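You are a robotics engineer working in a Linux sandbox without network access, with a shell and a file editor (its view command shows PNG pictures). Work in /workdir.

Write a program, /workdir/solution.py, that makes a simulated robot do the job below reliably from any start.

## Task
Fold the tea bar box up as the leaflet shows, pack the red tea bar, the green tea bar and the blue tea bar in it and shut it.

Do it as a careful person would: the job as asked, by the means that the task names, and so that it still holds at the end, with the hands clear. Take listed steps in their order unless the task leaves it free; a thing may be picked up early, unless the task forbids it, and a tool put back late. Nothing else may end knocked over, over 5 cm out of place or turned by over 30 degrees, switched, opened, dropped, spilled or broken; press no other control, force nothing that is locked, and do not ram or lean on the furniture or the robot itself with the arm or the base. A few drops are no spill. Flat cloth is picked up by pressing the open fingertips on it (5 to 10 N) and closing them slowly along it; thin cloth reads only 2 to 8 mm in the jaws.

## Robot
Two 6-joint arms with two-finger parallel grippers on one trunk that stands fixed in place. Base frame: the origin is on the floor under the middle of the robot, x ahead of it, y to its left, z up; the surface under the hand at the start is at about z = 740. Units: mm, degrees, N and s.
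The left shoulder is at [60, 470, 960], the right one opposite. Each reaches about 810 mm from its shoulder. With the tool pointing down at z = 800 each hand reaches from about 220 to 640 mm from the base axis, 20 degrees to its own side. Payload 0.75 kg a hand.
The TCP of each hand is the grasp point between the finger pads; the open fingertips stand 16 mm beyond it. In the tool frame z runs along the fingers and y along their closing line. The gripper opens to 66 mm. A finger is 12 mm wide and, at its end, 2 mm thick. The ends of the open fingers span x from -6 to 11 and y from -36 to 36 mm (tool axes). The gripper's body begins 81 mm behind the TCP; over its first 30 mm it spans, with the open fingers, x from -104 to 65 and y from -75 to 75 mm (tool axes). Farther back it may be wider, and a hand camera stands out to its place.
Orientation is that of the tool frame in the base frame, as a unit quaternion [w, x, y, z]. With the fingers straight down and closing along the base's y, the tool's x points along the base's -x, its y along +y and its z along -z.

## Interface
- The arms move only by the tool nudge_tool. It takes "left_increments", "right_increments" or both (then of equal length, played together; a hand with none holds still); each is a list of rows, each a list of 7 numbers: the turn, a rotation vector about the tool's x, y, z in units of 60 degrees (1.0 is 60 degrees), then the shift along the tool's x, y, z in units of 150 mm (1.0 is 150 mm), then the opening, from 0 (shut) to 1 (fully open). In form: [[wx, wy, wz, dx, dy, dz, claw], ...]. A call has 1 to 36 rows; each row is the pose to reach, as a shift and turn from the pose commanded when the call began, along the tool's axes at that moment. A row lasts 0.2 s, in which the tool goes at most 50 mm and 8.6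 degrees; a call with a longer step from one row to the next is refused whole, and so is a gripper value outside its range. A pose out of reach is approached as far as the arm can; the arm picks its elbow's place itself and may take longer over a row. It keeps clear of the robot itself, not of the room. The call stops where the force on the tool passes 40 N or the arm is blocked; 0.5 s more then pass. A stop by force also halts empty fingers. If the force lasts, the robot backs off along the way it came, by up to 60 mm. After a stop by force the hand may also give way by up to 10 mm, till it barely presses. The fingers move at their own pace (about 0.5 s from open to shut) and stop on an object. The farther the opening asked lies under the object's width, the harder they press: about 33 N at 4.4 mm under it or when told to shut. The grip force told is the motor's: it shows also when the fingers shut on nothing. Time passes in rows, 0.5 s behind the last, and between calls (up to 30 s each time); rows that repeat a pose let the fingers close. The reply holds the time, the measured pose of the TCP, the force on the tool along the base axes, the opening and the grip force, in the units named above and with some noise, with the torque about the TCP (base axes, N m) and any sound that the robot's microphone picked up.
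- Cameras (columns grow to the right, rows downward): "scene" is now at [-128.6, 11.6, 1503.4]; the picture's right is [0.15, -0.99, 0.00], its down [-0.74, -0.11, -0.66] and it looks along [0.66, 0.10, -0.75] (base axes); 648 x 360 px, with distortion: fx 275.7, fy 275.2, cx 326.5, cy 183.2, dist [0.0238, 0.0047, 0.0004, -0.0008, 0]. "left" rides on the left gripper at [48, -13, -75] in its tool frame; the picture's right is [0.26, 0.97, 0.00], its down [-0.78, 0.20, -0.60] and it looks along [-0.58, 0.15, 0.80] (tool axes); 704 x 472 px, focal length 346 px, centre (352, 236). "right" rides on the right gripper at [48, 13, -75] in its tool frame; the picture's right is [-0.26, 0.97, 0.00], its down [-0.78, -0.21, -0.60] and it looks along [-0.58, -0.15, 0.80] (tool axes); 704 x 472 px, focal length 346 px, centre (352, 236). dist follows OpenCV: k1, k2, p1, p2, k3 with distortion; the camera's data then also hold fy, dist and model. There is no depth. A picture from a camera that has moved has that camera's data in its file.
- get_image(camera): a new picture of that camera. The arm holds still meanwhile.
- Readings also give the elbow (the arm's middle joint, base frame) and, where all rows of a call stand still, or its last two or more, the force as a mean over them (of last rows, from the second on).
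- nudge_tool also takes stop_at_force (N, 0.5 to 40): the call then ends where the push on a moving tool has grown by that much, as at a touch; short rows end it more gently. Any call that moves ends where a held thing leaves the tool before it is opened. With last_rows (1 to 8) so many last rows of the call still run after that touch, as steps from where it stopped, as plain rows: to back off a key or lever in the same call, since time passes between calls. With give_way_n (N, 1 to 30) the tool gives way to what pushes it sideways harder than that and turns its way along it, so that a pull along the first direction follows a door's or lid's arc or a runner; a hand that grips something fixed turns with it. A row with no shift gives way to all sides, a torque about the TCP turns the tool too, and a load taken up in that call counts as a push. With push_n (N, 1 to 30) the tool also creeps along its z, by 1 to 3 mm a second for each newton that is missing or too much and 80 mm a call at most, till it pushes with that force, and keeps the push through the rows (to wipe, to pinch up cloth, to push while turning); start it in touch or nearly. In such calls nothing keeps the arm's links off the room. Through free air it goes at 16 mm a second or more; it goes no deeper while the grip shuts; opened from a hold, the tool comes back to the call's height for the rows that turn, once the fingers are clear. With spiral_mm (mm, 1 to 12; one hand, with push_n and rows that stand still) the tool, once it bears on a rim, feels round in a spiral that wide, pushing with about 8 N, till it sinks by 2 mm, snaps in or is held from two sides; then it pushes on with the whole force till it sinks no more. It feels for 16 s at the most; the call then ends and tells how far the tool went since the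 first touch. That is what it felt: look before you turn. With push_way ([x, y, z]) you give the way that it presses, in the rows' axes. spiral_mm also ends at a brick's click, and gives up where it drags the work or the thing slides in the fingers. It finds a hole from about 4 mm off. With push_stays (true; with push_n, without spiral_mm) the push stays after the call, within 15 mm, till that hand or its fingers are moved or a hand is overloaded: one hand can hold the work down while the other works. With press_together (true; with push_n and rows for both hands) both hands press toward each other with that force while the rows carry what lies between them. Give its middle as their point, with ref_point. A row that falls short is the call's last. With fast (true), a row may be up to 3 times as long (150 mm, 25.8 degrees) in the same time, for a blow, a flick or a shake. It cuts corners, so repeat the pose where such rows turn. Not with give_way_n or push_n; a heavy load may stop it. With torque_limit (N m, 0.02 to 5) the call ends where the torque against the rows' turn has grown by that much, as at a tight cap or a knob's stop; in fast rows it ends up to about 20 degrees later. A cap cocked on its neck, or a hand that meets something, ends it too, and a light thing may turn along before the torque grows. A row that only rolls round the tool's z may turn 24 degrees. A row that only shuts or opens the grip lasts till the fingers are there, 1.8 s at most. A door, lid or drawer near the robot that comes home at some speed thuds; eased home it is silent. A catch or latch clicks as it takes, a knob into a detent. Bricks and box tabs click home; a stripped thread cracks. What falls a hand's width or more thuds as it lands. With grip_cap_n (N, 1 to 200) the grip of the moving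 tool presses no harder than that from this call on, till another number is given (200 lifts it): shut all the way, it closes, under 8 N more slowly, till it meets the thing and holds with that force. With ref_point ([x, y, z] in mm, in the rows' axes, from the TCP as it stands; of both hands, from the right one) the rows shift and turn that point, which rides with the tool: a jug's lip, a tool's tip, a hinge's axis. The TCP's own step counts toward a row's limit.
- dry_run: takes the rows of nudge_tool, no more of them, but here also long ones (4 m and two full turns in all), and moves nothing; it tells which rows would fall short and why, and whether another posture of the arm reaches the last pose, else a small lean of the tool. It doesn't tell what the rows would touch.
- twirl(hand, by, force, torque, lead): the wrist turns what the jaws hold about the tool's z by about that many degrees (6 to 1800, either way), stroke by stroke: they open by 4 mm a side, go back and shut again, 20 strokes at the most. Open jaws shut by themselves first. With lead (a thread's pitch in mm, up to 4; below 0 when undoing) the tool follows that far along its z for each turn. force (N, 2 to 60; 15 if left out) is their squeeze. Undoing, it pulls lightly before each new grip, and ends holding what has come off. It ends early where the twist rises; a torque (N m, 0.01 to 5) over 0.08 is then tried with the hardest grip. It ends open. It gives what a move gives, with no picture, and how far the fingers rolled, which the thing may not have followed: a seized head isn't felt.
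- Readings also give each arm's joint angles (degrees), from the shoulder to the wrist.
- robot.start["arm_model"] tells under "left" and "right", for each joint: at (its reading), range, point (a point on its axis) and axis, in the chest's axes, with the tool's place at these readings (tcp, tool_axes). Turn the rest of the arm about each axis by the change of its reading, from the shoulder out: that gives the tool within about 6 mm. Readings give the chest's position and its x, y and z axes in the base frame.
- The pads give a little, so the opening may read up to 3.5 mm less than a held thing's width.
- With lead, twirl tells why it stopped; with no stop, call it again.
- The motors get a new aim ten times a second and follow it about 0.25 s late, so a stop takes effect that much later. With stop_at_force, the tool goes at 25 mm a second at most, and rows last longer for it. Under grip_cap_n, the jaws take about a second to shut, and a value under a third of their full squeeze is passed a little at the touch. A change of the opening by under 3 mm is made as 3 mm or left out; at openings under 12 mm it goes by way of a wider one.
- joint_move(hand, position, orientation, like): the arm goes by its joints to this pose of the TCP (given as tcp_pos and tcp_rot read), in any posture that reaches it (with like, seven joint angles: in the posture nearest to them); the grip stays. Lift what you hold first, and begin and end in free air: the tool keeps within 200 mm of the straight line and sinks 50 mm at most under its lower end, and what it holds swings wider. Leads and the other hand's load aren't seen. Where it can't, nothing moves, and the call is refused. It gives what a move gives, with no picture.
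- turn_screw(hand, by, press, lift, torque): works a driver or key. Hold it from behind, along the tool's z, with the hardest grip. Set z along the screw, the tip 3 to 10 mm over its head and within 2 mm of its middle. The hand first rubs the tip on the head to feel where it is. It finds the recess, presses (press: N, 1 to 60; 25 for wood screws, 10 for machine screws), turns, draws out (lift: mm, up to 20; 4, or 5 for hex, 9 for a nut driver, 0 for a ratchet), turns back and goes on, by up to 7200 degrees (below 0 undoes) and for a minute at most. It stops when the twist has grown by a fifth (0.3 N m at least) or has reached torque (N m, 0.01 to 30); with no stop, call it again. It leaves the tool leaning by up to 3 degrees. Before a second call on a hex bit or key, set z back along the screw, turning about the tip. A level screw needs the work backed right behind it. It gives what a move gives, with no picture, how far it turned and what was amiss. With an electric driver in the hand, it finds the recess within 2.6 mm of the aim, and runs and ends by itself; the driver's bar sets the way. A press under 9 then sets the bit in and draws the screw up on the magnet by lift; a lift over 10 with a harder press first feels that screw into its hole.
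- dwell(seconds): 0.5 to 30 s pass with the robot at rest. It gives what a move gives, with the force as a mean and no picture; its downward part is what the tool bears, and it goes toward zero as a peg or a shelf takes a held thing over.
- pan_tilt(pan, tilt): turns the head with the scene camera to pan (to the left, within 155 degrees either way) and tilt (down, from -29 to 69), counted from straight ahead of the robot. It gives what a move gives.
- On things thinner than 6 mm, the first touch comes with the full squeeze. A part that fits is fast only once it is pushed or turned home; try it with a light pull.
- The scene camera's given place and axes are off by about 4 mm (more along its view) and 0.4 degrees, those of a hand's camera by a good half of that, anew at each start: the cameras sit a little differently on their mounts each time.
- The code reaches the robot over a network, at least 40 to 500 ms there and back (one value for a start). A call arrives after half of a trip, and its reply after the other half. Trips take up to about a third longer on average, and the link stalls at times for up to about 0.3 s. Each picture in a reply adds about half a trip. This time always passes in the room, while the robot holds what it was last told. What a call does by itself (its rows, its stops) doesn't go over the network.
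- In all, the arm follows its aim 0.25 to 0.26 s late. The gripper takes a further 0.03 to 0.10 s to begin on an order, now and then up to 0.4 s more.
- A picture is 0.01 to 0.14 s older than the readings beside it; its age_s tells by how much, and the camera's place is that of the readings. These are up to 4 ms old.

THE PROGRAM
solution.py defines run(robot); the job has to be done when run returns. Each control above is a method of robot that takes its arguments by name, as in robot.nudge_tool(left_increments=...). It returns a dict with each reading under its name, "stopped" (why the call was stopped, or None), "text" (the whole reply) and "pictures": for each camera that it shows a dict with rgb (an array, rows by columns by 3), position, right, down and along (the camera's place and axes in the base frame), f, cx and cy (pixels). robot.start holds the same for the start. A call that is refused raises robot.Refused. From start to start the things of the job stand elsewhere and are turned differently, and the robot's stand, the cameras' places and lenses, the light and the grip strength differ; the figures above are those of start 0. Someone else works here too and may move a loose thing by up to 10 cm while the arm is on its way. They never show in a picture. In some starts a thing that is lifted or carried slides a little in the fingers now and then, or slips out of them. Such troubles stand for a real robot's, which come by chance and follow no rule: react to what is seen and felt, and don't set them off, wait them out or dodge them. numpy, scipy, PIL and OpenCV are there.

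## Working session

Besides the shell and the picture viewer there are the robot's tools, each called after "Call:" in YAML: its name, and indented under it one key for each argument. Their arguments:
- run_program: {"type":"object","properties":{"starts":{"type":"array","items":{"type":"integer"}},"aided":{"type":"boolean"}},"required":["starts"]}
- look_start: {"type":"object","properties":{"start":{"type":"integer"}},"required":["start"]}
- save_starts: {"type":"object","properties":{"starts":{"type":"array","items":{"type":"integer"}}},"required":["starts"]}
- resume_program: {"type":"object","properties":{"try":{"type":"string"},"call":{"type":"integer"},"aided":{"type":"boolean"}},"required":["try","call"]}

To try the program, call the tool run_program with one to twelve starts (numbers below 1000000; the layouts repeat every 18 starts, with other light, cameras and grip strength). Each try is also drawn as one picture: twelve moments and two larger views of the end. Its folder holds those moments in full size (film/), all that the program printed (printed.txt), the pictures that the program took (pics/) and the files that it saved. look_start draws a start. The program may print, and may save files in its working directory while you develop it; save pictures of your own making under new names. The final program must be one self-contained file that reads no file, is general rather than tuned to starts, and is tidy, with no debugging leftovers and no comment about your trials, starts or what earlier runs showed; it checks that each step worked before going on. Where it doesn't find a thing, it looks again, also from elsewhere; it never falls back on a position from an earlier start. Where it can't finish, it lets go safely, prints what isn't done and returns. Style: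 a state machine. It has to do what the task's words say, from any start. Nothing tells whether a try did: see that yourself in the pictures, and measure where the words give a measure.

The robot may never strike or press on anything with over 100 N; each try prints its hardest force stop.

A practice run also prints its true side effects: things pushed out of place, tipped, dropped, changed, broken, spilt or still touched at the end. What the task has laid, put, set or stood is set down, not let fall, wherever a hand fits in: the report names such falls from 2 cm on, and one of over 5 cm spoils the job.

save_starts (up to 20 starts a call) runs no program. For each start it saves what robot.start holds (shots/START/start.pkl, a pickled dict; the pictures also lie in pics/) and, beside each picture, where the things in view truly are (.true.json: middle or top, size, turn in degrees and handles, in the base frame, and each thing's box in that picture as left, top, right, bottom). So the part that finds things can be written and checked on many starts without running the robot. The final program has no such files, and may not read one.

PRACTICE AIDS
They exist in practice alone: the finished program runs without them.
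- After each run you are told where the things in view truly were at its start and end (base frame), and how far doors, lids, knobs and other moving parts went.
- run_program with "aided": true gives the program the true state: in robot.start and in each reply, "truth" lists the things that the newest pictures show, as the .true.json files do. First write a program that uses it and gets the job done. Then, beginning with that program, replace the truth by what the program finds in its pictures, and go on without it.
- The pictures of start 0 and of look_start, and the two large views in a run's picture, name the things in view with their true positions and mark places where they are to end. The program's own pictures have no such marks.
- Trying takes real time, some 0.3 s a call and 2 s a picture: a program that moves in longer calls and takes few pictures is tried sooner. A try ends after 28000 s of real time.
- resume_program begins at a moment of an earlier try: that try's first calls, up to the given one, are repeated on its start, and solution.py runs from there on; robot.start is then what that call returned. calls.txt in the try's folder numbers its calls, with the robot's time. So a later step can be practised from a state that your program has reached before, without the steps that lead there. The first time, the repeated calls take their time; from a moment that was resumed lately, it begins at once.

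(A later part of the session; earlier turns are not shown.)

```bash
cd /workdir; cat dev/e3.py
```

```text
PARK={'left':Pose([280,380,1000],tool_axes(-Z,-X)),'right':Pose([300,-300,980],tool_axes(-Z,X))}
CLOSING={'left':-X,'right':X}
def kept(a): return max(0,.57*(a-11.4))
def way(a): return vec(cos(a),sin(a))
def leaning(closing,x=0,y=0):
    return tool_axes(-vec(np.tan(np.radians(x)),np.tan(np.radians(y)),1),closing)
def fingertip(point,normal,axes,opening=0.0,finger=0):
    middle=vec(2.5,finger*(opening/2+1),TIP); half=vec(6,1 if finger else opening/2+2,0)
    return Pose(point+normal*(abs(normal@axes)@half)-axes@middle,axes)
def jaws(frame,closing,out,z,tilt,w=0,outer=False,lean=0):
    """tool over a crease frame; one fingertip at (out, z); tilt>0 leans the hand to the inside"""
    sg=1 if (-frame.R[:,0])@closing>0 else -1
    R=turn(-X*lean*np.sign(frame.R[1,1]))@tool_axes([sin(tilt),0,-cos(tilt)],-sg*X)
    return frame@Pose(vec(out,0,z+6*abs(sin(lean)))-R@vec(2.5,-sg*w/2 if outer else sg*w/2,TIP),R)
CAM=True
CHAIN=('front wall','wall top','inner wall')
BACK=('back wall','lid')
class Job:
    def __init__(s,robot,n=0):
        s.robot=Counted(robot); s.mover=Mover(s.robot); s.arms=s.mover.arms
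        for h,o in zip(HANDS,OFF[n]): s.arms[h].offset=np.array(o)
        s.box=true_box(robot.start)
        if STATE:
            A,s.box.place,s.box.angles,s.robot.n=pickle.loads(STATE)
            for h in HANDS:
                d=A[h]; d['command']=Pose(*d['command']); s.arms[h].__dict__.update(d)
    def look(s,tag='look',cams='scene'):
        for c in cams.split():
            r=s.robot.get_image(camera=c); true_box(r,s.box)
        s.seen=r
        pickle.dump(({h:{k:(v.p,v.R) if k=='command' else v for k,v in a.__dict__.items() if k in('lag','way','opening','push','strain','aim','command','known')} for h,a in s.arms.items()},s.box.place,s.box.angles,s.robot.n),open(f'state{s.robot.n}.pkl','wb'))
        log(f"#{s.robot.n} {tag}",s.box.place,' '.join(f"{short(k)}={v:.0f}" for k,v in s.box.angles.items() if abs(v)>=2))
    def over(s,h,above):
        m,a=s.mover,s.arms[h]
        try:
            Q=np.array([st.q for st in a.steps(between(a.target,above,40,8),[0]*99)]); smooth=hasattr(a,'known') and abs(np.diff(Q,axis=0)).max()<22 and abs(Q[:,4]).min()>12
        except Trouble: smooth=False
        if not smooth: m.jump(h,above); a.known=1; log('jump',h)
    def come(s,h,start,opening,up=60,frm=Z):
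        m,a=s.mover,s.arms[h]; above=start.shifted(frm*up)
        if h=='left' and s.arms['right'].push.any() and up>20 and a.target.p[2]<900 and np.linalg.norm(a.target.p-above.p)>100: m.go(h,blend(a.target,above,.5).shifted(Y*45+Z*10),mm=45)
        s.over(h,above)
        near=start.shifted(frm*6)
        m.play(h,between(a.target,above,40,8)+between(above,near,25,8)+between(near,start,4,8),opening,free=True,grip_cap_n=200); m.settle(h,within=1.2)
    def land(s,h,pose,force,opening,up=60):
        m,a=s.mover,s.arms[h]
        s.come(h,pose.shifted(Z*5),opening,up)
        m.go(h,pose.shifted(-Z*3),mm=3)
        a.push=-Z*force*.8; m.go(h,pose,mm=3)
        for k in range(3):
            d=force-a.force[2]
            if abs(d)<4: break
            a.push=a.push-Z*d*.8; m.go(h,pose)
    def unload(s,h):
        a=s.arms[h]; a.push=np.zeros(3); a.strain=np.zeros(6); s.mover.go(h,a.target.shifted(Z*1.5))
    def lift(s,h,up=70):
        a=s.arms[h]; a.push=np.zeros(3); a.strain=np.zeros(6); s.mover.go(h,a.target.shifted(Z*2),a.target.shifted(Z*up))
    def drag(s,goal):
        m=s.mover
        f={'left':lambda b:b.pose@fingertip(vec(0,183,CARD),Z,leaning(-X)),'right':lambda b:b.pose@fingertip(vec(0,-80,CARD),Z,leaning(X,0,-25))}
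        for k in range(3):
            a=s.box.place
            if (abs(a-goal)<[7,9,2.5]).all(): return
            for h in HANDS: s.land(h,f[h](s.box),11,0)
            n=int(np.hypot(*(goal-a)[:2])/14+abs(goal-a)[2]/4)+2
            m.send({h:s.arms[h].steps([f[h](Box(*(a+(goal-a)*t))) for t in np.arange(1,n+1)/n],[0]*n) for h in HANDS}); report(s,'dragged',HANDS)
            for i in range(3):
                if max(np.linalg.norm(b.pose.p-b.target.p) for b in s.arms.values())<4: break
                for h in HANDS: m.stiffen(h,25)
                m.send({h:b.steps([b.target],[0]) for h,b in s.arms.items()})
            report(s,f'dragged {i}',HANDS)
            for h in HANDS: s.lift(h)
            s.box.place=goal; s.look('dragged')
    def aside(s,h):
        a=s.arms[h]
        if a.push.any(): s.lift(h,80)
        s.mover.go(h,s.box.pose@Pose([0,a.side*230,150],leaning(CLOSING[h],0,a.side*10)),mm=45,free=True)
    def hold(s,h,point,lean,opening=0,force=24):
        a=s.arms[h]
        if a.push.any(): s.lift(h,80)
        s.land(h,s.box.pose@fingertip(vec(*point,CARD),Z,leaning(CLOSING[h],0,a.side*lean),opening),force,opening,80); report(s,'hold',[h])
    def lever(s,h,frame,closing,L,top,F,tilt=-6,w=66,up=60,sure=24):
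        m,a=s.mover,s.arms[h]; out=frame.R[:,0]; z0=2*sin(-tilt); first=np.degrees(5/L)
        at=lambda t,o=0:jaws(frame,closing,L*cos(t)+o,z0+L*sin(t),tilt,w,True)
        def rise(t0,t1,P):
            T=np.linspace(t0,t1,int(max((t1-t0)/8,np.radians(t1-t0)*L/11))+2)
            m.play(h,[at(t) for t in T],pushes=[-P*cos(t)*out-Z*max(0,F*(sin(t)-.38)) for t in T])
        for k in range(3):
            s.land(h,at(0,6),14,w,up if k==0 else 12); p=a.push; P=F*1.2
            m.play(h,[at(0,4),at(0,2)]+[at(0)]*5+[at(first/2),at(first)],pushes=[p-out*P*f for f in(.4,.8,1,1)]+[p*f-out*P for f in(.7,.45,.2,0,0)]); report(s,'  pushed',[h])
            if a.force@out>F/4:
                P+=np.clip(F-a.force@out,-4,8)*1.2
                rise(first,sure,P); report(s,f'levered {k}',[h])
            if a.force@out>F/4:
                rise(sure,top,P*.9); report(s,f'levered on',[h]); a.push=np.zeros(3); return at
            a.push=np.zeros(3); F*=1.12
            m.play(h,[at(sure,0),at(sure,L*(1-cos(sure))+6)])
        raise Trouble('lever')
    def force_path(s,h,poses,openings=None,chunk=3,within=2.5,limit=24,tag=None):
        m,a=s.mover,s.arms[h]; W=np.broadcast_to(a.opening if openings is None else openings,len(poses))
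        for k in range(0,len(poses),chunk):
            stop=m.play(h,poses[k:k+chunk],W[k:k+chunk])
            if stop and 'held' in stop: m.play(h,poses[k:k+chunk][-1:],W[k:k+chunk][-1:])
            for i in range(3):
                if np.linalg.norm(a.pose@(TIP*Z)-a.target@(TIP*Z))<within or np.linalg.norm(a.force)>limit: break
                m.stiffen(h,limit); m.play(h,[a.target])
            if tag: report(s,f'{tag} {k} i{i}',[h])
    def arc(s,name,along,closing,length,final,F,tilt=-6,lean=0,w0=66,w1=22,tilt1=None):
        m,a=s.mover,s.arms['left']; frame=s.box.crease(name,along); top=38; th0=kept(top)-2
        at=s.lever('left',frame,closing,length,top,F,tilt,w=w0)
        edge=lambda t:length*way(t)+1.5*way(t-90)+[0,1.5]
        low=lambda t:np.interp(t,[35,70],[edge(th0)[1]-2,9]); W=lambda t:np.interp(t,[40,105],[w0,w1])
        tl=lambda t:np.interp(t,[40,125],[tilt,tilt1 or tilt])
        tip=lambda t,pre:jaws(frame,closing,*(edge(t)-low(t)*way(max(t,86+tl(t)))-pre*way(max(t-90,0))),tl(t),W(t),True,np.interp(t,[40,110],[0,lean]))
        m.play('left',[at(top),at(top-8,5),at(top-18,8),tip(th0,-8),tip(th0,-6)]); report(s,f'dropped',['left'])
        T=np.linspace(th0,120,11)[1:]
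        m.play('left',[tip(th0,0),tip(th0,5)]+[tip(t,np.interp(t,[60,120],[5,2])) for t in T],[w0]*3+[W(t) for t in T[:-1]]); report(s,f'arc 120',['left'])
        if final>120: s.force_path('left',[tip(t,0) for t in np.linspace(120,final,7)[1:]],w1,within=1.5,limit=26,tag='arc')
        a.strain=np.zeros(6); P=[tip(t,-2) for t in np.linspace(final,max(kept(final)+8,95),5)]
        m.play('left',P+between(P[-1],P[-1].shifted(Z*60+frame.R[:,0]*10),20,8)); s.box.angles[name]=kept(final); s.look()
    def ear(s,h,name,final,r=44,z=17):
        m,a=s.mover,s.arms[h]; panel=PANELS[name]; side=PANELS[panel.parent]
        inward,along=-side.outward,panel.outward; outer=-np.sign(CLOSING[h]@inward)
        hinge=vec(side.hinge[0],panel.hinge[1],z)-inward*z*cos(s.box.angles[panel.parent]); R=leaning(CLOSING[h],0,along[1]*24)
        def at(b,w,finger,clear=0,r=r):
            n=along*sin(b)-inward*cos(b)
            return s.box.pose@fingertip(hinge+r*(along*cos(b)+inward*sin(b))+n*(1.5+clear),n,R,w,finger),w
        astride=lambda b,gap,clear=0:at(b,min(66,r*sin(b)-1.5*cos(b)+1.5+gap),-outer,clear)
        play=lambda P:m.play(h,[p for p,w in P+P[-1:]],[w for p,w in P[:1]+P])
        b0=s.box.angles[name]
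        start=(at(min(b0,30),40,outer,8) if b0>0 else at(0,40,outer,10-58*sin(b0)))[0]
        s.come(h,start,40,55); first=np.clip(b0,0,30)
        play([(p,40) for p in between(start,at(first,40,outer)[0],15,8)]+[at(b,np.interp(b,[20,70],[40,22]),outer) for b in np.linspace(first,102,8)[1:]]+[at(102,w,outer,0,34) for w in(10,0)]); report(s,'ear 102',[h])
        play([at(84,w,-outer,0,34) for w in(0,14,28,42,56)]+[astride(b,np.interp(b,[90,130,final],[13,4,0])) for b in np.linspace(96,final,8)]+[astride(final,0)]); report(s,'ear squeezed',[h])
        P=[astride(b,np.interp(b,[110,final],[20,8]),3) for b in np.linspace(final,kept(final)-10,6)]
        play(P+[(p,P[-1][1]) for p in between(P[-1][0],P[-1][0].shifted(Z*70),35,8)]); s.box.angles[name]=kept(final); s.look()
    def sides(s):
        s.aside('left'); s.hold('right',(0,-25),32,62,30)
        for side,al,cl in(('near side',-40,-X),('far side',40,-X)): s.arc(side,al,cl,45,159,18,lean=12)
    def ears(s):
        s.aside('right'); s.hold('left',(0,100),25,60)
        for name in('near front ear','far front ear'): s.ear('right',name,152)
        s.aside('left'); s.hold('right',(0,-104),8,60)
        for name in('near back ear','far back ear'): s.ear('left',name,172,40)
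    def on(s,names,A,y,off=0):
        return (s.box.crease(names[0]).inverse()@(s.box.panel_pose(names[-1],dict(zip(names,A)))@vec(0,y,-off)))[[0,2]]
    def chain_path(s,keys,step=8):
        K=np.array(keys,float); phi=K.sum(1); P=np.linspace(phi[0],phi[-1],int(abs(phi[-1]-phi[0])/step)+2)
        return [vec(*(np.interp(p,phi,K[:,j]) for j in range(K.shape[1]))) for p in P]
    def front(s):
        s.lift('right',80); s.mover.go('right',s.box.pose@Pose([-47,-190,110],leaning(Y,0,-30)),mm=45,free=True); s.hold('left',(0,30),38); s.look()
    def roll(s,closing=Y,along=-47,tilt=-38):
        m,a=s.mover,s.arms['right']; frame=s.box.crease('front wall',along); A0=vec(12,3,3)
        at=s.lever('right',frame,closing,96.9,42,13,-14,w=30); m.play('right',[at(42),at(34,8),at(24,12)]); s.look('front levered'); A0=vec(*(s.box.angles[k] for k in CHAIN))
        low0=min(s.on(CHAIN,A0,-168.5)[1]-3,12)
        def behind(A,pre,w=0):
            phi=A.sum(); low=np.interp(phi,[A0.sum(),60],[low0,16])
            p=s.on(CHAIN,A,-168.5)-low*way(max(phi,115+tilt))+(2-pre)*way(max(phi-90,0))
            return jaws(frame,closing,*p,tilt,w)
        m.go('right',behind(A0,-7),mm=12)
        A1=np.maximum(A0,0)+[92,7,4]; A1[0]=92
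        P=s.chain_path([A0,A1],9)
        W=[np.interp(A.sum(),[85,110],[0,66]) for A in P]
        m.play('right',[behind(A0,0)]+[behind(A,np.interp(A.sum(),[40,80],[5,2]),w) for A,w in zip(P[:6],W)],[0]+W[:6]); report(s,f'raised {P[5]}',HANDS)
        m.play('right',[behind(A,np.interp(A.sum(),[40,80],[5,2]),w) for A,w in zip(P[6:],W[6:])],W[6:]); report(s,f'raised {P[-1]}',['right'])
        def straddle(A):
            phi=A.sum(); i=s.on(CHAIN,A,-123.4-np.interp(phi,[130,205],[31,38]),1)
            t=np.interp(phi,[130,184,212],[tilt,-22,0]); w=min(66,(1.5+np.interp(phi,[150,180],[30,0])-i[0])/cos(t))
            return jaws(frame,closing,*i,t,w),w
        P=[straddle(A) for A in s.chain_path([A1,(92,50,42),(90,68,57)],7)[1:]]
        s.force_path('right',[p for p,w in P],[w for p,w in P],within=2.5,chunk=4,tag='roll')
        shut=lambda w,z,t=2:jaws(frame,closing,1.5-w,z,t,w)
        K=[(39,20),(37,14),(34,9),(32,6)]
        s.force_path('right',[shut(*k) for k in K],[k[0] for k in K],within=1.5,chunk=2,limit=16,tag='deep')
        a.strain=np.zeros(6)
        m.play('right',[shut(w,8) for w in(29,26,23,20,17,14,10,10)],[29,26,23,20,14,8,0,0],grip_cap_n=200); m.play('right',[shut(10,8)]*2); report(s,'squeezed',HANDS)
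        a.push=-Z*10; m.play('right',[shut(10,6),shut(10,4),shut(10,3),shut(10,3),shut(10,3)],0,grip_cap_n=7); report(s,'pulled down',HANDS)
        a.push=np.zeros(3); m.play('right',[shut(12,4)]*3+[shut(16,z) for z in(10,30,60,90)],22,grip_cap_n=200); s.look('rolled','right scene')
    def seat(s):
        m,a=s.mover,s.arms['right']; s.lift('right',70); s.aside('left')
        p=s.box.pose@fingertip(vec(0,-67.5,50),Z,leaning(X,0,-8),66)
        s.come('right',p.shifted(Z*4),66,30)
        m.go('right',p.shifted(-Z*4),mm=3); report(s,'touch',['right'])
        for f in(10,20,30):
            a.push=-Z*f; m.go('right',p.shifted(-Z*2)); report(s,f'seat {f}',['right'])
        s.lift('right',50); s.look('seated','right scene')
    def tow(s,goal):
        m=s.mover; s.aside('left'); f=lambda b:b.pose@fingertip(vec(0,-40,CARD),Z,leaning(X,0,-10),66)
        a=s.box.place; s.land('right',f(s.box),14,66,80)
        m.play('right',[f(Box(*(a+(goal-a)*t))) for t in np.linspace(0,1,8)[1:]]); s.lift('right',80); s.box.place=goal; s.look('towed')
    def lid_flaps(s):
        s.hold('right',(0,144),28,62,30)
        for name,al in(('near wing',-25),('far wing',25)): s.arc(name,al,-X,37,178,19,lean=14)
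        s.flap()
    def flap(s): s.arc('flap',0,Y,37,120,19,-5,tilt1=-20)
    def lift_lid(s,total=62):
        m,a=s.mover,s.arms['left']; s.aside('left'); s.hold('right',(0,-22),12,30,26)
        def at(A):
            P=s.box.panel_pose('lid',dict(zip(BACK,A))); R=s.box.pose.R@turn(X*(A.sum()*.9-25))@leaning(-X,14)
            return Pose(P@vec(-78,190,17)-R@vec(2.5,0,TIP),R)
        A0=vec(*(s.box.angles[k] for k in BACK)); s.come('left',at(A0),30)
        m.play('left',[a.target]*4,0,grip_cap_n=10); report(s,'wing gripped',['left'])
        m.play('left',[at(A) for A in s.chain_path([A0,(total*.8,total*.2)],7)]); report(s,'lid lifted',['left'])
        m.play('left',[at(A) for A in s.chain_path([(kept(total*.8),max(A0[1],kept(total*.2))),(total*.8,total*.2)],9)[::-1]]); report(s,'lid eased',['left'])
        m.play('left',[a.target]*2+between(a.target,a.target.shifted(-a.target.R[:,2]*60),30,8),30,grip_cap_n=200); s.box.angles.update(zip(BACK,(12,9))); s.look()
    def behind_lid(s,A,low,tilt,pre=0,w=0):
        phi=A.sum(); p=s.on(BACK,A,250.7)-low*way(max(phi,115+tilt))+(2-pre)*way(max(phi-90,0))
        return jaws(s.box.crease('back wall'),Y,*p,tilt,w)
    def back_wall(s):
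        m,a=s.mover,s.arms['left']; A0=vec(*(s.box.angles[k] for k in BACK))
        p=s.behind_lid(A0,20,-45,-10); s.come('left',p.shifted(Y*60+Z*30),0,80); m.go('left',p,mm=20)
        m.play('left',[s.behind_lid(A,20,-45,2) for A in s.chain_path([A0,(54,41)],8)]); report(s,'lid up',['left'])
        K=np.array([(20,54,41),(72,66,39),(108,76,32),(136,90,17)]); P=[s.behind_lid(vec(np.interp(u,K[:,0],K[:,1]),np.interp(u,K[:,0],K[:,2])),u,-45,1) for u in np.linspace(20,136,9)]
        m.play('left',P[:5]); report(s,'slid',['left']); s.force_path('left',P[5:],chunk=4,tag='wall up')
        a.strain=np.zeros(6); out=s.box.pose.R@Y
        m.go('left',a.target.shifted(out*30+Z*8),a.target.shifted(out*110+Z*60),a.target.shifted(out*150+Z*160),mm=20); s.look()
    def bars(s,r):
        return [Pose(t['centre'],turn(Z*t['yaw'])) for t in r['truth'] if t['name']=='tea bar']
    def reach(s,p):
        a=s.arms['right']; d=(p-a.points[1])*[1,1,0]; r=np.linalg.norm(d)
        return d/r,r,np.degrees(np.arcsin(np.clip((r-570)/216,0,.9)))
    def bar_grip(s,bar,depth):
        a=s.arms['right']; u,r,lean=s.reach(bar.p); C=[]
        for sg in(1,-1):
            R=tool_axes(u*sin(lean)-Z*cos(lean),bar.R[:,1]*sg); R=tool_axes(np.cross(R[:,0],bar.R[:,1]*sg),bar.R[:,1]*sg)
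            C.append(Pose([*bar.p[:2],TABLE_Z+18-depth]-R@vec(2.5,0,TIP),R))
        Q=[a.inverse(c,vec(45,40,60,0,70,0)) for c in C]
        i=int(np.argmin([999 if q is None else abs(q[5]-s.roll_home) for q in Q]))
        return None if Q[i] is None else C[i]
    def find(s,p):
        s.look('bar','right'); B=s.bars(s.seen); s.look(); return min([b for b in B+s.bars(s.seen) if b.p[2]<751],key=lambda b:np.linalg.norm(b.p-p))
    def take(s,bar,depth):
        m,a=s.mover,s.arms['right']
        for k in range(5):
            g=s.bar_grip(bar,depth); u,r,lean=s.reach(bar.p)
            if g is None or r>600:
                R=tool_axes(u*sin(lean+4)-Z*cos(lean+4),np.cross(Z,u)); p=fingertip(bar.p*[1,1,0]+Z*(TABLE_Z+18),Z,R,20)
                s.come('right',p.shifted(Z*45),60,10); new=s.find(bar.p); log('bar',new.p)
                if np.linalg.norm(new.p-bar.p)<4:
                    s.land('right',p,7,20,10); report(s,'on bar',['right'])
                    if a.pose.p[2]>p.p[2]-6: m.go('right',p.shifted(-u*(r-545)),mm=20); report(s,'raked',['right'])
                    s.lift('right',50)
                    m.play('right',[a.target]*2,60); new=s.find(bar.p-u*(r-545)); log('bar',new.p)
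                bar=new; continue
            s.come('right',g.shifted(-g.R[:,2]*50),60,10); new=s.find(bar.p); log('bar',new.p)
            if np.linalg.norm(new.p-bar.p)>4: bar=new; continue
            s.come('right',g,60,10,-g.R[:,2]); report(s,'at bar',['right'])
            m.play('right',[g]*2,0,grip_cap_n=10); report(s,'gripped',['right'])
            return bar
    def pack(s,X_=(-47,47,0)):
        m,a=s.mover,s.arms['right']; s.aside('left'); s.aside('right'); s.look(); s.roll_home=a.q[5]
        for bar,x in zip(sorted([b for b in s.bars(s.seen) if b.p[2]<751],key=lambda b:b.p[0]),X_):
            bar=s.take(bar,12 if x else 10); held=a.pose.inverse()@Pose(bar.p,bar.R)
            m.go('right',a.target.shifted(Z*90))
            lean=-np.sign(x)*6; R=s.box.pose.R@turn(Y*lean)@turn(Z*90)
            p=min([Pose(s.box.pose@vec(x,2,CARD+9+19*abs(sin(lean))+1),R@turn(Z*f))@held.inverse() for f in(0,180)],key=lambda p:-p.R[:,1]@X)
            above=p.shifted(-p.R[:,2]*70); s.over('right',above); near=p.shifted(-p.R[:,2]*5)
            m.play('right',between(a.target,above,40,8),free=True); m.settle('right',within=1.5)
            m.play('right',between(above,near,15,8)+between(near,p,3,8)); report(s,'placed',['right'])
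            m.play('right',[p]*2,43,grip_cap_n=200); report(s,'released',['right'])
            m.go('right',above); s.look('packed','right scene'); log([s.box.pose.inverse()@b.p for b in s.bars(s.seen)])
    def on_flap(s,A,v,pre=0,tilt=50):
        P=s.box.panel_pose('flap',dict(zip(BACK+('flap',),A))); n=-P.R[:,2]
        return fingertip(P@vec(0,249.2+v,pre),n,s.box.pose.R@leaning(Y,0,-tilt))
    def shut(s,tilt=-45,low=30):
        m,a,r=s.mover,s.arms['left'],s.arms['right']; A0=vec(*(s.box.angles[k] for k in BACK)); F0=s.box.angles['flap']; out=s.box.pose.R@Y
        at=lambda y,z:s.box.pose@fingertip(vec(0,y,z),-Y,leaning(Y,0,-50))
        s.come('right',at(-73,32),0,50,unit(vec(0,-1,1))); report(s,'braced',['right'])
        lid=lambda *A:s.behind_lid(vec(*A),low,tilt,1)
        p=s.behind_lid(A0,low,tilt,-10); s.come('left',p.shifted(Y*50+Z*10),0,50); m.go('left',p,mm=20)
        m.play('left',[lid(*A) for A in s.chain_path([A0,(80,A0[1]+8),(90,45),(90,67)],8)]); report(s,'lid over',HANDS); s.look()
        s.tuck()
    def tuck(s,tilt=-45,low=30):
        m,a,r=s.mover,s.arms['left'],s.arms['right']; out=s.box.pose.R@Y
        at=lambda y,z:s.box.pose@fingertip(vec(0,y,z),-Y,leaning(Y,0,-50)); lid=lambda *A:s.behind_lid(vec(*A),low,tilt,1)
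        m.go('right',at(-105,35),at(-105,80),at(-86,88),free=True)
        m.go('right',at(-72,76),at(-62,66),mm=5); report(s,'flap pushed',HANDS)
        m.go('right',at(-56,64),mm=3); report(s,'flap in',HANDS)
        for L in(72,76,80):
            m.send({'left':a.steps([lid(90,L)]*2,[0]*2),'right':r.steps([at(-57,max(54,64-(L-67)*1.5))]*2,[0]*2)}); report(s,f'down {L}',HANDS)
        m.go('right',at(-52,54),mm=2); report(s,'flap in more',HANDS)
        s.look('tucking','right scene')
        m.go('right',at(-100,58),mm=10); report(s,'let go',HANDS); s.look('tucked')
        for L in(84,88,92,95): m.go('left',lid(90,L),mm=4); report(s,f'press {L}',HANDS)
        m.go('left',a.target.shifted(Z*18),mm=3); report(s,'eased',HANDS)
        m.go('left',a.target.shifted(out*60+Z*60)); s.look('end','left scene')
        for k in range(2): m.note(s.robot.dwell(seconds=3)); report(s,'wait')
```

```bash
cd /workdir; cat dev/flat.py; cat dev/fake.py; cat /tmp/b.py; cat dev/l.py; cat dev/mont.py; ls runs | tail -70 | tr '\n' ' '; ls shots
```

```text
import cv2,numpy as np,json
from scipy.optimize import least_squares
from scipy.spatial.transform import Rotation as Rot
from scipy.ndimage import map_coordinates as mc, gaussian_filter1d as gf
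np.set_printoptions(precision=2,suppress=True,linewidth=200)
half=[[0,286],[65,286],[77.5,250],[82,249.2],[82,243],[119,229],[119,163],[111,148],[103,137],[96,129.5],[89,125],[82,123.3],[82,116.6],[86.5,116.6],[86.5,68.2],[89.6,68.2],[89.6,120.7],[120,120.7],[130,100],[130,68.2],[131.5,68.2],[131.5,-68.2],[130,-68.2],[130,-107],[120,-126],[89,-126],[89,-68.2],[87.5,-71.6],[87.5,-116.6],[83.5,-116.6],[83.5,-123.4],[80.5,-165.5],[64,-165.5],[62,-168.5],[32,-168.5],[30,-165.5],[0,-165.5]]
slot=[[29,-62.3],[29,-67],[65.5,-67],[65.5,-62.3],[29,-62.3]]
creases=[[[86.5,-60],[86.5,60]],[[0,71.6],[75,71.6]],[[0,-71.6],[25,-71.6]],[[0,116.6],[75,116.6]],[[0,249.2],[70,249.2]],[[82,130],[82,235]],[[95,68.2],[125,68.2]],[[95,-68.2],[125,-68.2]]]
class V:
  def __init__(v,d,Rb,cb):
    v.d=d; v.im=d['rgb'][...,::-1].copy()
    v.R=Rot.from_matrix(Rb.T@np.array([d['right'],d['down'],d['along']]).T).as_matrix(); v.p=Rb.T@(np.array(d['position'])-cb)
    g=cv2.GaussianBlur(v.im.astype('f4'),(0,0),0.7)+1
    v.c=np.log(g[...,2]/g[...,1]); v.l=g.mean(-1); v.dark=cv2.dilate(cv2.morphologyEx((v.l<65).astype('u1'),cv2.MORPH_OPEN,np.ones((9,9))),np.ones((9,9)))
    v.t=np.zeros(6)
def proj(v,P,t=None):
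    t=v.t if t is None else t
    R=Rot.from_rotvec(t[:3]).as_matrix()@v.R; Q=(np.c_[P,np.zeros(len(P))]-v.p-t[3:])@R
    return Q[:,:2]/np.maximum(Q[:,2:],1)*v.d['f']+[v.d['cx']-.5,v.d['cy']-.5]
def samples(poly,step=4):
    P=[];N=[]
    for s in(1,-1):
        q=np.array(poly,float)*[s,1]
        for A,B in zip(q[:-1],q[1:]):
            L=np.linalg.norm(B-A)
            if L<9: continue
            t=(B-A)/L
            for k in np.arange(3,L-2.9,step): P.append(A+t*k);N.append(s*np.array([-t[1],t[0]]))
    return np.array(P),np.array(N)
P,N=map(np.concatenate,zip(samples(half[:11]),samples(half[17:26]),samples(half[30:])))
CP=np.concatenate([samples(c)[0] for c in creases]);CN=np.concatenate([samples(c)[1] for c in creases])
def meas(v,P,N,r,crease=False):
    s=np.arange(-r,r+.01,0.2); Q=(P[:,None]+N[:,None]*s[None,:,None]).reshape(-1,2); uv=proj(v,Q)
    ok=((uv>2)&(uv<[701,469])).all(1)&(mc(v.dark,uv.T[::-1],order=0)==0); ok=ok.reshape(len(P),-1).all(1)
    if crease:
        l=gf(mc(v.l,uv.T[::-1],order=1).reshape(len(P),-1),6,axis=1); k=l.argmin(1); ok&=(k>2)&(k<len(s)-3)
    else:
        c=mc(v.c,uv.T[::-1],order=1).reshape(len(P),-1); g=-gf(c,3,axis=1,order=1); k=g.argmax(1); ok&=g.max(1)>0.01
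    return ok,proj(v,P+N*s[k][:,None])
def back(v,uv,t,z=0):
    R=Rot.from_rotvec(t[:3]).as_matrix()@v.R; d=np.c_[(uv-[v.d['cx']-.5,v.d['cy']-.5])/v.d['f'],np.ones(len(uv))]@R.T; o=v.p+t[3:]
    return (o+d*((z-o[2])/d[:,2])[:,None])[:,:2]
def zz(v,P,N): return np.where(((v.p[:2]-P)*N).sum(1)>0,-2.,0)
def fit(v):
    for r in (25,18,12,8,5,4,4):
        ok,uv=meas(v,P,N,r); ok2,uv2=meas(v,CP,CN,min(r,5),True)
        wc=0 if r>5 else .7
        z=zz(v,P,N)
        fun=lambda t: np.r_[((back(v,uv[ok],t,z[ok])-P[ok])*N[ok]).sum(1),wc*((back(v,uv2[ok2],t)-CP[ok2])*CN[ok2]).sum(1),t[:3]*(10 if r<8 else 60),t[3:]*(.03 if r<8 else .3)]
        res=least_squares(fun,v.t,loss='soft_l1',f_scale=.5); v.t=res.x
    v.ok,v.uv,v.ok2,v.uv2,v.z=ok,uv,ok2,uv2,z
    v.cov=np.linalg.inv(res.jac.T@res.jac)*.25
    return np.median(abs(fun(v.t))),ok.sum()
"""offline: perfect tracking, reports reach and clearances per reported stage"""
import pickle,sys,os
os.chdir('/tmp')
exec(open('/workdir/solution.py').read())
def panel_points(box,st=6):
    out=[]
    for k,p in PANELS.items():
        o=np.array(p.outline); g=np.stack(np.meshgrid(np.arange(o[:,0].min(),o[:,0].max()+1,st),np.arange(o[:,1].min(),o[:,1].max()+1,st)),-1).reshape(-1,2)
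        g=g[[cv2.pointPolygonTest(o.astype('f4'),(float(a),float(b)),False)>=0 for a,b in g]]
        e=np.concatenate([np.linspace(a,b,int(np.linalg.norm(a-b)/st)+2) for a,b in zip(o,np.roll(o,1,0))]); g=np.r_[g,e]
        out.append(box.panel_pose(k)@np.c_[g,np.full(len(g),1.5)])
    return np.concatenate(out)
W={}
JOB=[None]
def measure(self,cur,moving):
    P={h:hand_points(a,a.forward(cur[h].q+a.offset),cur[h].opening,cur[h].q+a.offset) for h,a in self.arms.items()}
    d=cKDTree(P['left'][0]).query(P['right'][0],distance_upper_bound=99)[0].min()
    B=np.concatenate([P[h][0][P[h][1]:] for h in moving])
    bp=panel_points(JOB[0].box); bp=bp[bp[:,2]>748]
    v=dict(hands=min(d,99),table=B[:,2].min()-740,platform=np.hypot(np.maximum(B[:,0]-165,0),np.maximum(B[:,2]-850,0)).min(),
           box=cKDTree(bp).query(B,distance_upper_bound=99)[0].min() if len(bp) else 99,
           wrist=min(abs(cur[h].q[4]) for h in moving),elbow=min(cur[h].q[2] for h in moving),roll=min(175-abs(cur[h].q[5]) for h in moving))
    for k in v: W[k]=min(W.get(k,99),v[k])
def fsend(self,steps,**o):
    n=max(map(len,steps.values()))
    for k in sorted({*range(0,n,2),n-1}):
        measure(self,{h:steps[h][min(k,len(steps[h])-1)] if h in steps else Step(a.aim,0,0,a.opening) for h,a in self.arms.items()},steps)
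    for h in steps:
        a=self.arms[h]; a.aim,a.way,a.command,a.opening=steps[h][-1]; a.q=a.aim.copy(); a.force=-a.push; a.width=a.opening
def fjump(self,h,pose,like=None):
    a=self.arms[h]; q=a.inverse(pose,vec(45,40,60,0,70,0) if like is None else like)
    if q is None: raise Trouble(f'jump {h} {pose.p}')
    q0=a.q
    for t in np.linspace(0,1,8): measure(self,{g:Step(q0+(q-q0)*t if g==h else b.aim,0,0,b.opening) for g,b in self.arms.items()},[h])
    a.aim=q-a.offset; a.q=a.aim.copy()
Mover.send=fsend; Mover.jump=fjump
LIM=dict(hands=22,table=22,platform=25,box=12,wrist=15,elbow=25,roll=10)
def report(job,tag,hands=(),pic=None):
    bad={k:round(v) for k,v in W.items() if v<LIM[k]}
    if bad or '-v' in sys.argv: print(tag,bad or {k:round(v) for k,v in W.items()})
    W.clear()
def flook(s,tag='look',cams=''):
    s.seen={'truth':json.load(open('/workdir/shots/4/pics/000_scene.true.json'))}; s.seen=s.seen if isinstance(s.seen['truth'],list) else {'truth':s.seen['truth']['things']}
    report(s,tag); print('  --',s.box.place,' '.join(f"{short(k)}={v:.0f}" for k,v in s.box.angles.items() if abs(v)>=2))
Job.look=flook
_init=Job.__init__
def finit(s,robot,n=0):
    _init(s,robot,n); JOB[0]=s; s.box=s.box if STATE else Box(400,58,-9)
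Job.__init__=finit
class R:
    start=pickle.load(open('/workdir/shots/0/start.pkl','rb')); Refused=Exception
    def __getattr__(s,k): return lambda **a:s.start
if __name__=='__main__': run(R())
import sys,pickle; sys.path.insert(0,'/workdir/dev')
from flat import *
from kin import *
out=pickle.load(open('/tmp/cal.pkl','rb'))
def tau(k,q):
    p,R,P,A=k.fk(q,True)
    ms=[(0.8,P[1]*.3+P[2]*.7,1),(0.35,P[2]*.4+P[3]*.6,2),(0.35,P[3]*.3+P[4]*.7,3),(.1,P[4]*.5+P[5]*.5,4),(.6,P[5]+R@[-5,0,10],5)]
    return np.array([sum(np.cross(c-P[j],[0,0,-9.81*m])@A[j] for m,c,l in ms if l>=j) for j in range(6)])/1000
for run,(vs,start,Rb,cb) in out.items():
  for h in('left','right'):
    k=Kin(start,h); W=[v for v in vs if v.h==h and v.m[0]<.4]
    for v in W:
        v.Rt=Rb@rotv(v.t[:3])@v.R; v.pt=Rb@(v.p+v.t[3:])+cb; v.Rn=Rb@v.R; v.pn=Rb@v.p+cb
        v.p0,v.R0=k.fk(v.q); v.tau=tau(k,v.q)
        v.Rc=v.R0.T@v.Rn; v.pc=v.R0.T@(v.pn-v.p0)
        v.W=np.linalg.cholesky(np.linalg.inv(v.cov+np.diag([1e-6]*3+[.03]*3))).T
    print(run,h,len(W),np.mean([v.pc for v in W],0),np.std([v.pc for v in W],0), 'tau',np.mean([v.tau for v in W],0),np.std([v.tau for v in W],0))
    def err(x,v,use):
        dq=x[:6]+use[0]*x[6:12]*v.tau+use[1]*x[12:18]*np.tanh(v.tau/.05)+use[2]*x[27:33]*(v.q-60)/100
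        p,R=k.fk(v.q+dq); Rc=R@rotv(np.radians(x[18:21]))@v.Rc; pc=p+R@(v.pc+x[21:24])
        Z=rotv([0,0,np.radians(x[26])]); Rc=Z@Rc; pc=Z@(pc-cb)+cb+[x[24],x[25],0]
        return np.r_[Rb.T@Rot.from_matrix(v.Rt@Rc.T).as_rotvec(),Rb.T@(v.pt-pc)], v.pt-v.Rt@v.Rc.T@v.pc-(pc-Rc@v.Rc.T@v.pc)
    for use in ([0,0,0],[1,0,0],[1,1,0],[1,1,1]):
        sig=np.r_[[3]*6,[1]*6,[1]*6,[.3]*3,[2]*3,.5,.5,.4,[1]*6]
        r=least_squares(lambda x:np.concatenate([v.W@err(x,v,use)[0] for v in W]+[x/sig]),np.zeros(33),loss='soft_l1',f_scale=2)
        x=r.x; E=np.array([err(x,v,use)[0] for v in W]); T=np.array([err(x,v,use)[1] for v in W])
        print(use,'cost %.0f'%r.cost,'rot',np.degrees(E[:,:3].std(0)),'tcp',T.std(0),'off',x[:6],'comp',x[7:11],'bl',x[13:17],'cam',x[18:24],x[27:] if use[2] else '')
        if use==[1,1,0]:
            D=[]
            for v in W:
                p,R,P,A=k.fk(v.q,True); J=np.r_[Rb.T@A.T,Rb.T@np.cross(A,v.pn-P).T]; D.append(np.degrees(np.linalg.solve(J,err(x,v,use)[0])))
            D=np.array(D); C=np.array([v.qc-v.q for v in W]); C-=C.mean(0)
            print('   joint resid',D.std(0),'corr with cmd err',np.array([np.corrcoef(D[:,j],C[:,j])[0,1] for j in range(6)]))
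"""compact view of a log: angles only where they changed"""
import sys,re,glob
for f in sorted(glob.glob(f'/workdir/runs/{sys.argv[1]}*/log.txt')):
    print(f.split('/')[-2]); last={}
    for l in open(f):
        if len(sys.argv)>2 and not re.search(sys.argv[2],l): continue
        def sub(m):
            k,v=m.group(1),float(m.group(2)); same=k in last and abs(last[k]-v)<=(.3 if '.' in m.group(2) else 1)
            if not same: last[k]=v
            return '' if same else m.group(0)
        l=re.sub(r' ?\b([A-Z]{1,3}(?:ing)?)=(-?\d+(?:\.\d)?)',sub,l.rstrip()); l=re.sub(r'\| box \[ ?-?[01]\.\d? +-?[01]\.\d? +[12]\. ?\] yaw -?[01] ','',l)
        l=re.sub(r'(-?\d+)\.\d?(?=[ \]])',r'\1',l) if '-f' not in sys.argv and 'look' not in l else l
        print(re.sub(r'\[ +','[',re.sub(r' +',' ',l)).replace(' ]',']')[:190])
import sys
from PIL import Image, ImageDraw
def mont(files,out,cols=2,scale=1.0,flip=True):
    ims=[]
    for f in files:
        im=Image.open(f).convert('RGB')
        if flip and 'scene' not in f and 'film' not in f: im=im.rotate(180)
        if scale!=1: im=im.resize((int(im.width*scale),int(im.height*scale)),Image.LANCZOS)
        ImageDraw.Draw(im).text((3,3),f.split('/')[-1],fill=(255,255,0))
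        ims.append(im)
    W=max(i.width for i in ims);H=max(i.height for i in ims)
    o=Image.new('RGB',(W*cols,H*((len(ims)+cols-1)//cols)))
    for j,i in enumerate(ims): o.paste(i,((j%cols)*W,(j//cols)*H))
    o.save(out)
if __name__=='__main__':
    mont(sys.argv[3:],'/tmp/m.png',int(sys.argv[1]),float(sys.argv[2]))
002_start0 003_start0 004_start0 004_start4 005_start0 006_start0 007_start0 008_start0 009_start0 010_start0 011_start0 012_start0 013_start0 014_start0 015_start0 016_start0 017_start0 018_start0 019_start0 020_start0 021_start0 022_start0 023_start0 024_start0 025_start0 026_start0 027_start0 028_start0 029_start0 030_start0 031_start0 031_start4 032_start0 032_start4 033_start0 033_start4 034_start4 035_start4 036_start4 037_start4 038_start4 039_start4 040_start4 041_start4 042_start4 043_start4 044_start4 045_start4 046_start4 047_start4 048_start4 049_start4 050_start4 051_start4 052_start4 053_start4 054_start4 055_start4 0
1
10
102
11
113
12
124
13
135
14
15
16
17
2
25
3
31
38
4
46
5
57
6
64
7
77
8
89
9
```

View /workdir/start0/pics/000_scene.png

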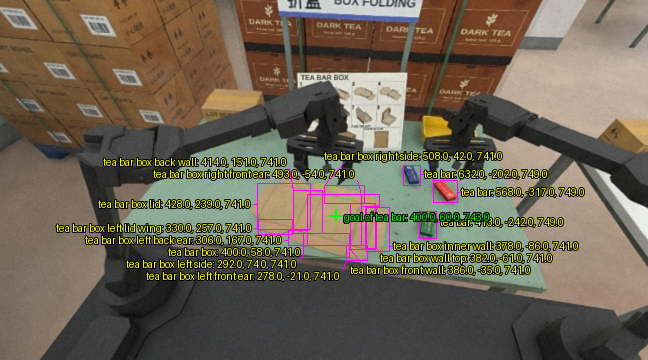

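```bash
cd /workdir; ls shots/4/pics; python3 dev/mont.py 3 1 $(for i in 0 1 2 5 7 8 13 15 17; do echo shots/$i/pics/000_scene.png; done); ls runs/004_start4/pics | head -50 | tr '\n' ' '; ls runs/033_start4/pics | grep png | tr '\n' ' '
```

```text
000_left.json
000_left.png
000_left.true.json
000_right.json
000_right.png
000_right.true.json
000_scene.json
000_scene.png
000_scene.true.json
000_left.json 000_left.png 000_right.json 000_right.png 000_scene.json 000_scene.png 007_left.json 007_left.png 010_left.json 010_left.png 014_left.json 014_left.png 018_left.json 018_left.png 021_left.json 021_left.png 025_left.json 025_left.png 029_left.json 029_left.png 033_left.json 033_left.png 036_left.json 036_left.png 040_left.json 040_left.png 044_left.json 044_left.png 047_left.json 047_left.png 051_left.json 051_left.png 055_left.json 055_left.png 058_left.json 058_left.png 062_left.json 062_left.png 066_left.json 066_left.png 069_left.json 069_left.png 073_left.json 073_left.png 077_left.json 077_left.png 080_left.json 080_left.png 084_left.json 084_left.png 000_left.png 000_right.png 000_scene.png 001_scene.png 020_scene.png 038_scene.png 055_scene.png 068_scene.png 082_scene.png 108_scene.png 124_scene.png 142_scene.png 150_scene.png 167_scene.png 177_scene.png 185_scene.png 216_scene.png 
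```

View /tmp/m.png

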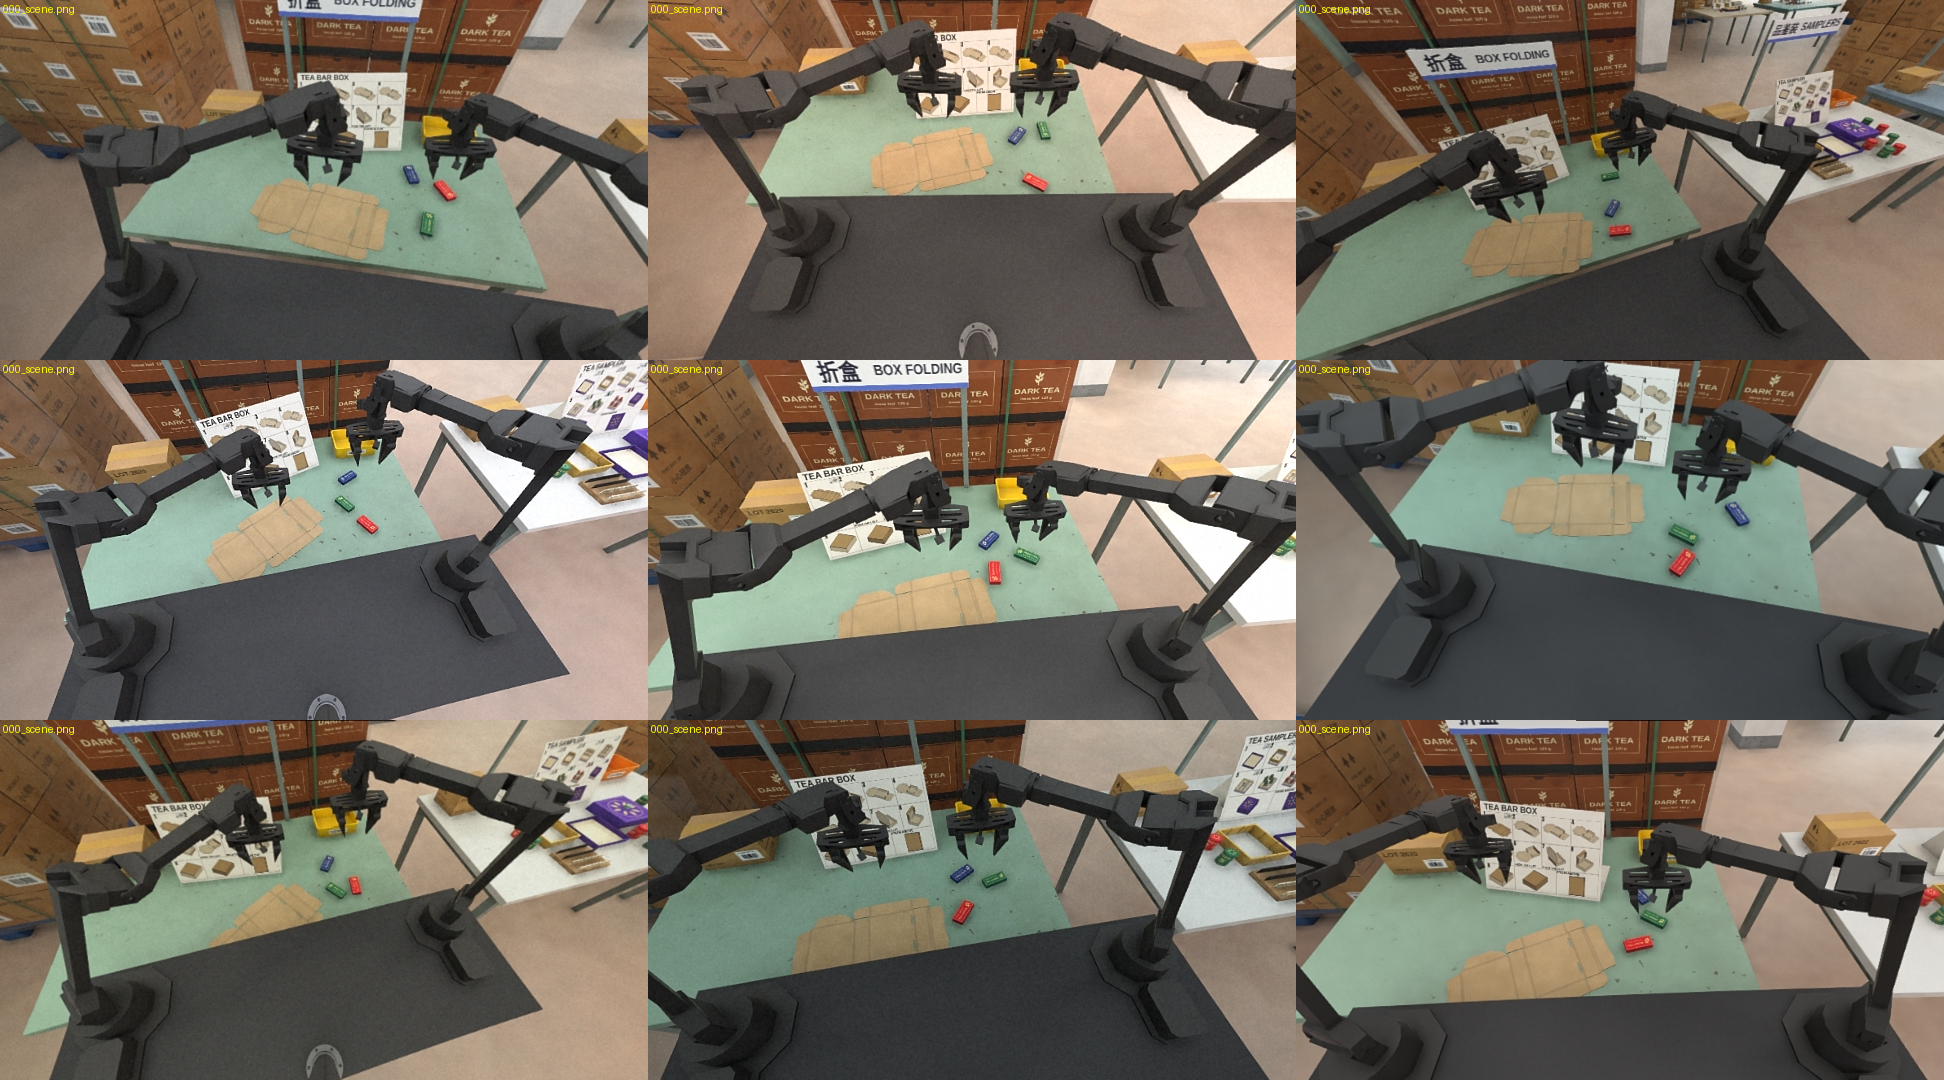

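```bash
cd /workdir; python3 dev/mont.py 3 0.8 runs/004_start4/pics/0{07,21,40,58}_left.png $(ls runs/004_start4/pics/*_right.png | sed -n '3p;9p') $(ls runs/053_start4/pics/*_right.png | tail -6| sed -n '1p;3p;6p'); ls runs/05[0-5]*/pics/*right.png runs/05[0-5]*/pics/*left.png | wc -l; ls runs/0[34]*/pics/*_right.png runs/0[34]*/pics/*_left.png | grep -v 000_ | tr '\n' ' '
```

```text
29
runs/034_start4/pics/213_left.png runs/034_start4/pics/214_right.png runs/034_start4/pics/223_right.png runs/034_start4/pics/226_left.png runs/034_start4/pics/227_right.png runs/035_start4/pics/222_right.png runs/035_start4/pics/225_right.png runs/036_start4/pics/227_right.png runs/036_start4/pics/240_right.png runs/037_start4/pics/223_right.png runs/037_start4/pics/224_right.png runs/037_start4/pics/237_right.png runs/038_start4/pics/238_right.png runs/038_start4/pics/239_right.png runs/038_start4/pics/248_right.png runs/039_start4/pics/250_right.png runs/039_start4/pics/263_right.png runs/039_start4/pics/272_left.png runs/039_start4/pics/288_left.png runs/039_start4/pics/290_left.png runs/039_start4/pics/306_left.png runs/039_start4/pics/308_left.png runs/039_start4/pics/322_left.png runs/040_start4/pics/274_left.png runs/040_start4/pics/286_left.png runs/040_start4/pics/289_left.png runs/040_start4/pics/299_left.png runs/040_start4/pics/301_left.png runs/040_start4/pics/312_left.png runs/041_start4/pics/277_left.png runs/041_start4/pics/288_left.png runs/041_start4/pics/291_left.png runs/046_start4/pics/303_left.png runs/046_start4/pics/313_left.png runs/046_start4/pics/325_left.png runs/046_start4/pics/340_left.png runs/046_start4/pics/349_left.png runs/046_start4/pics/358_left.png 
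```

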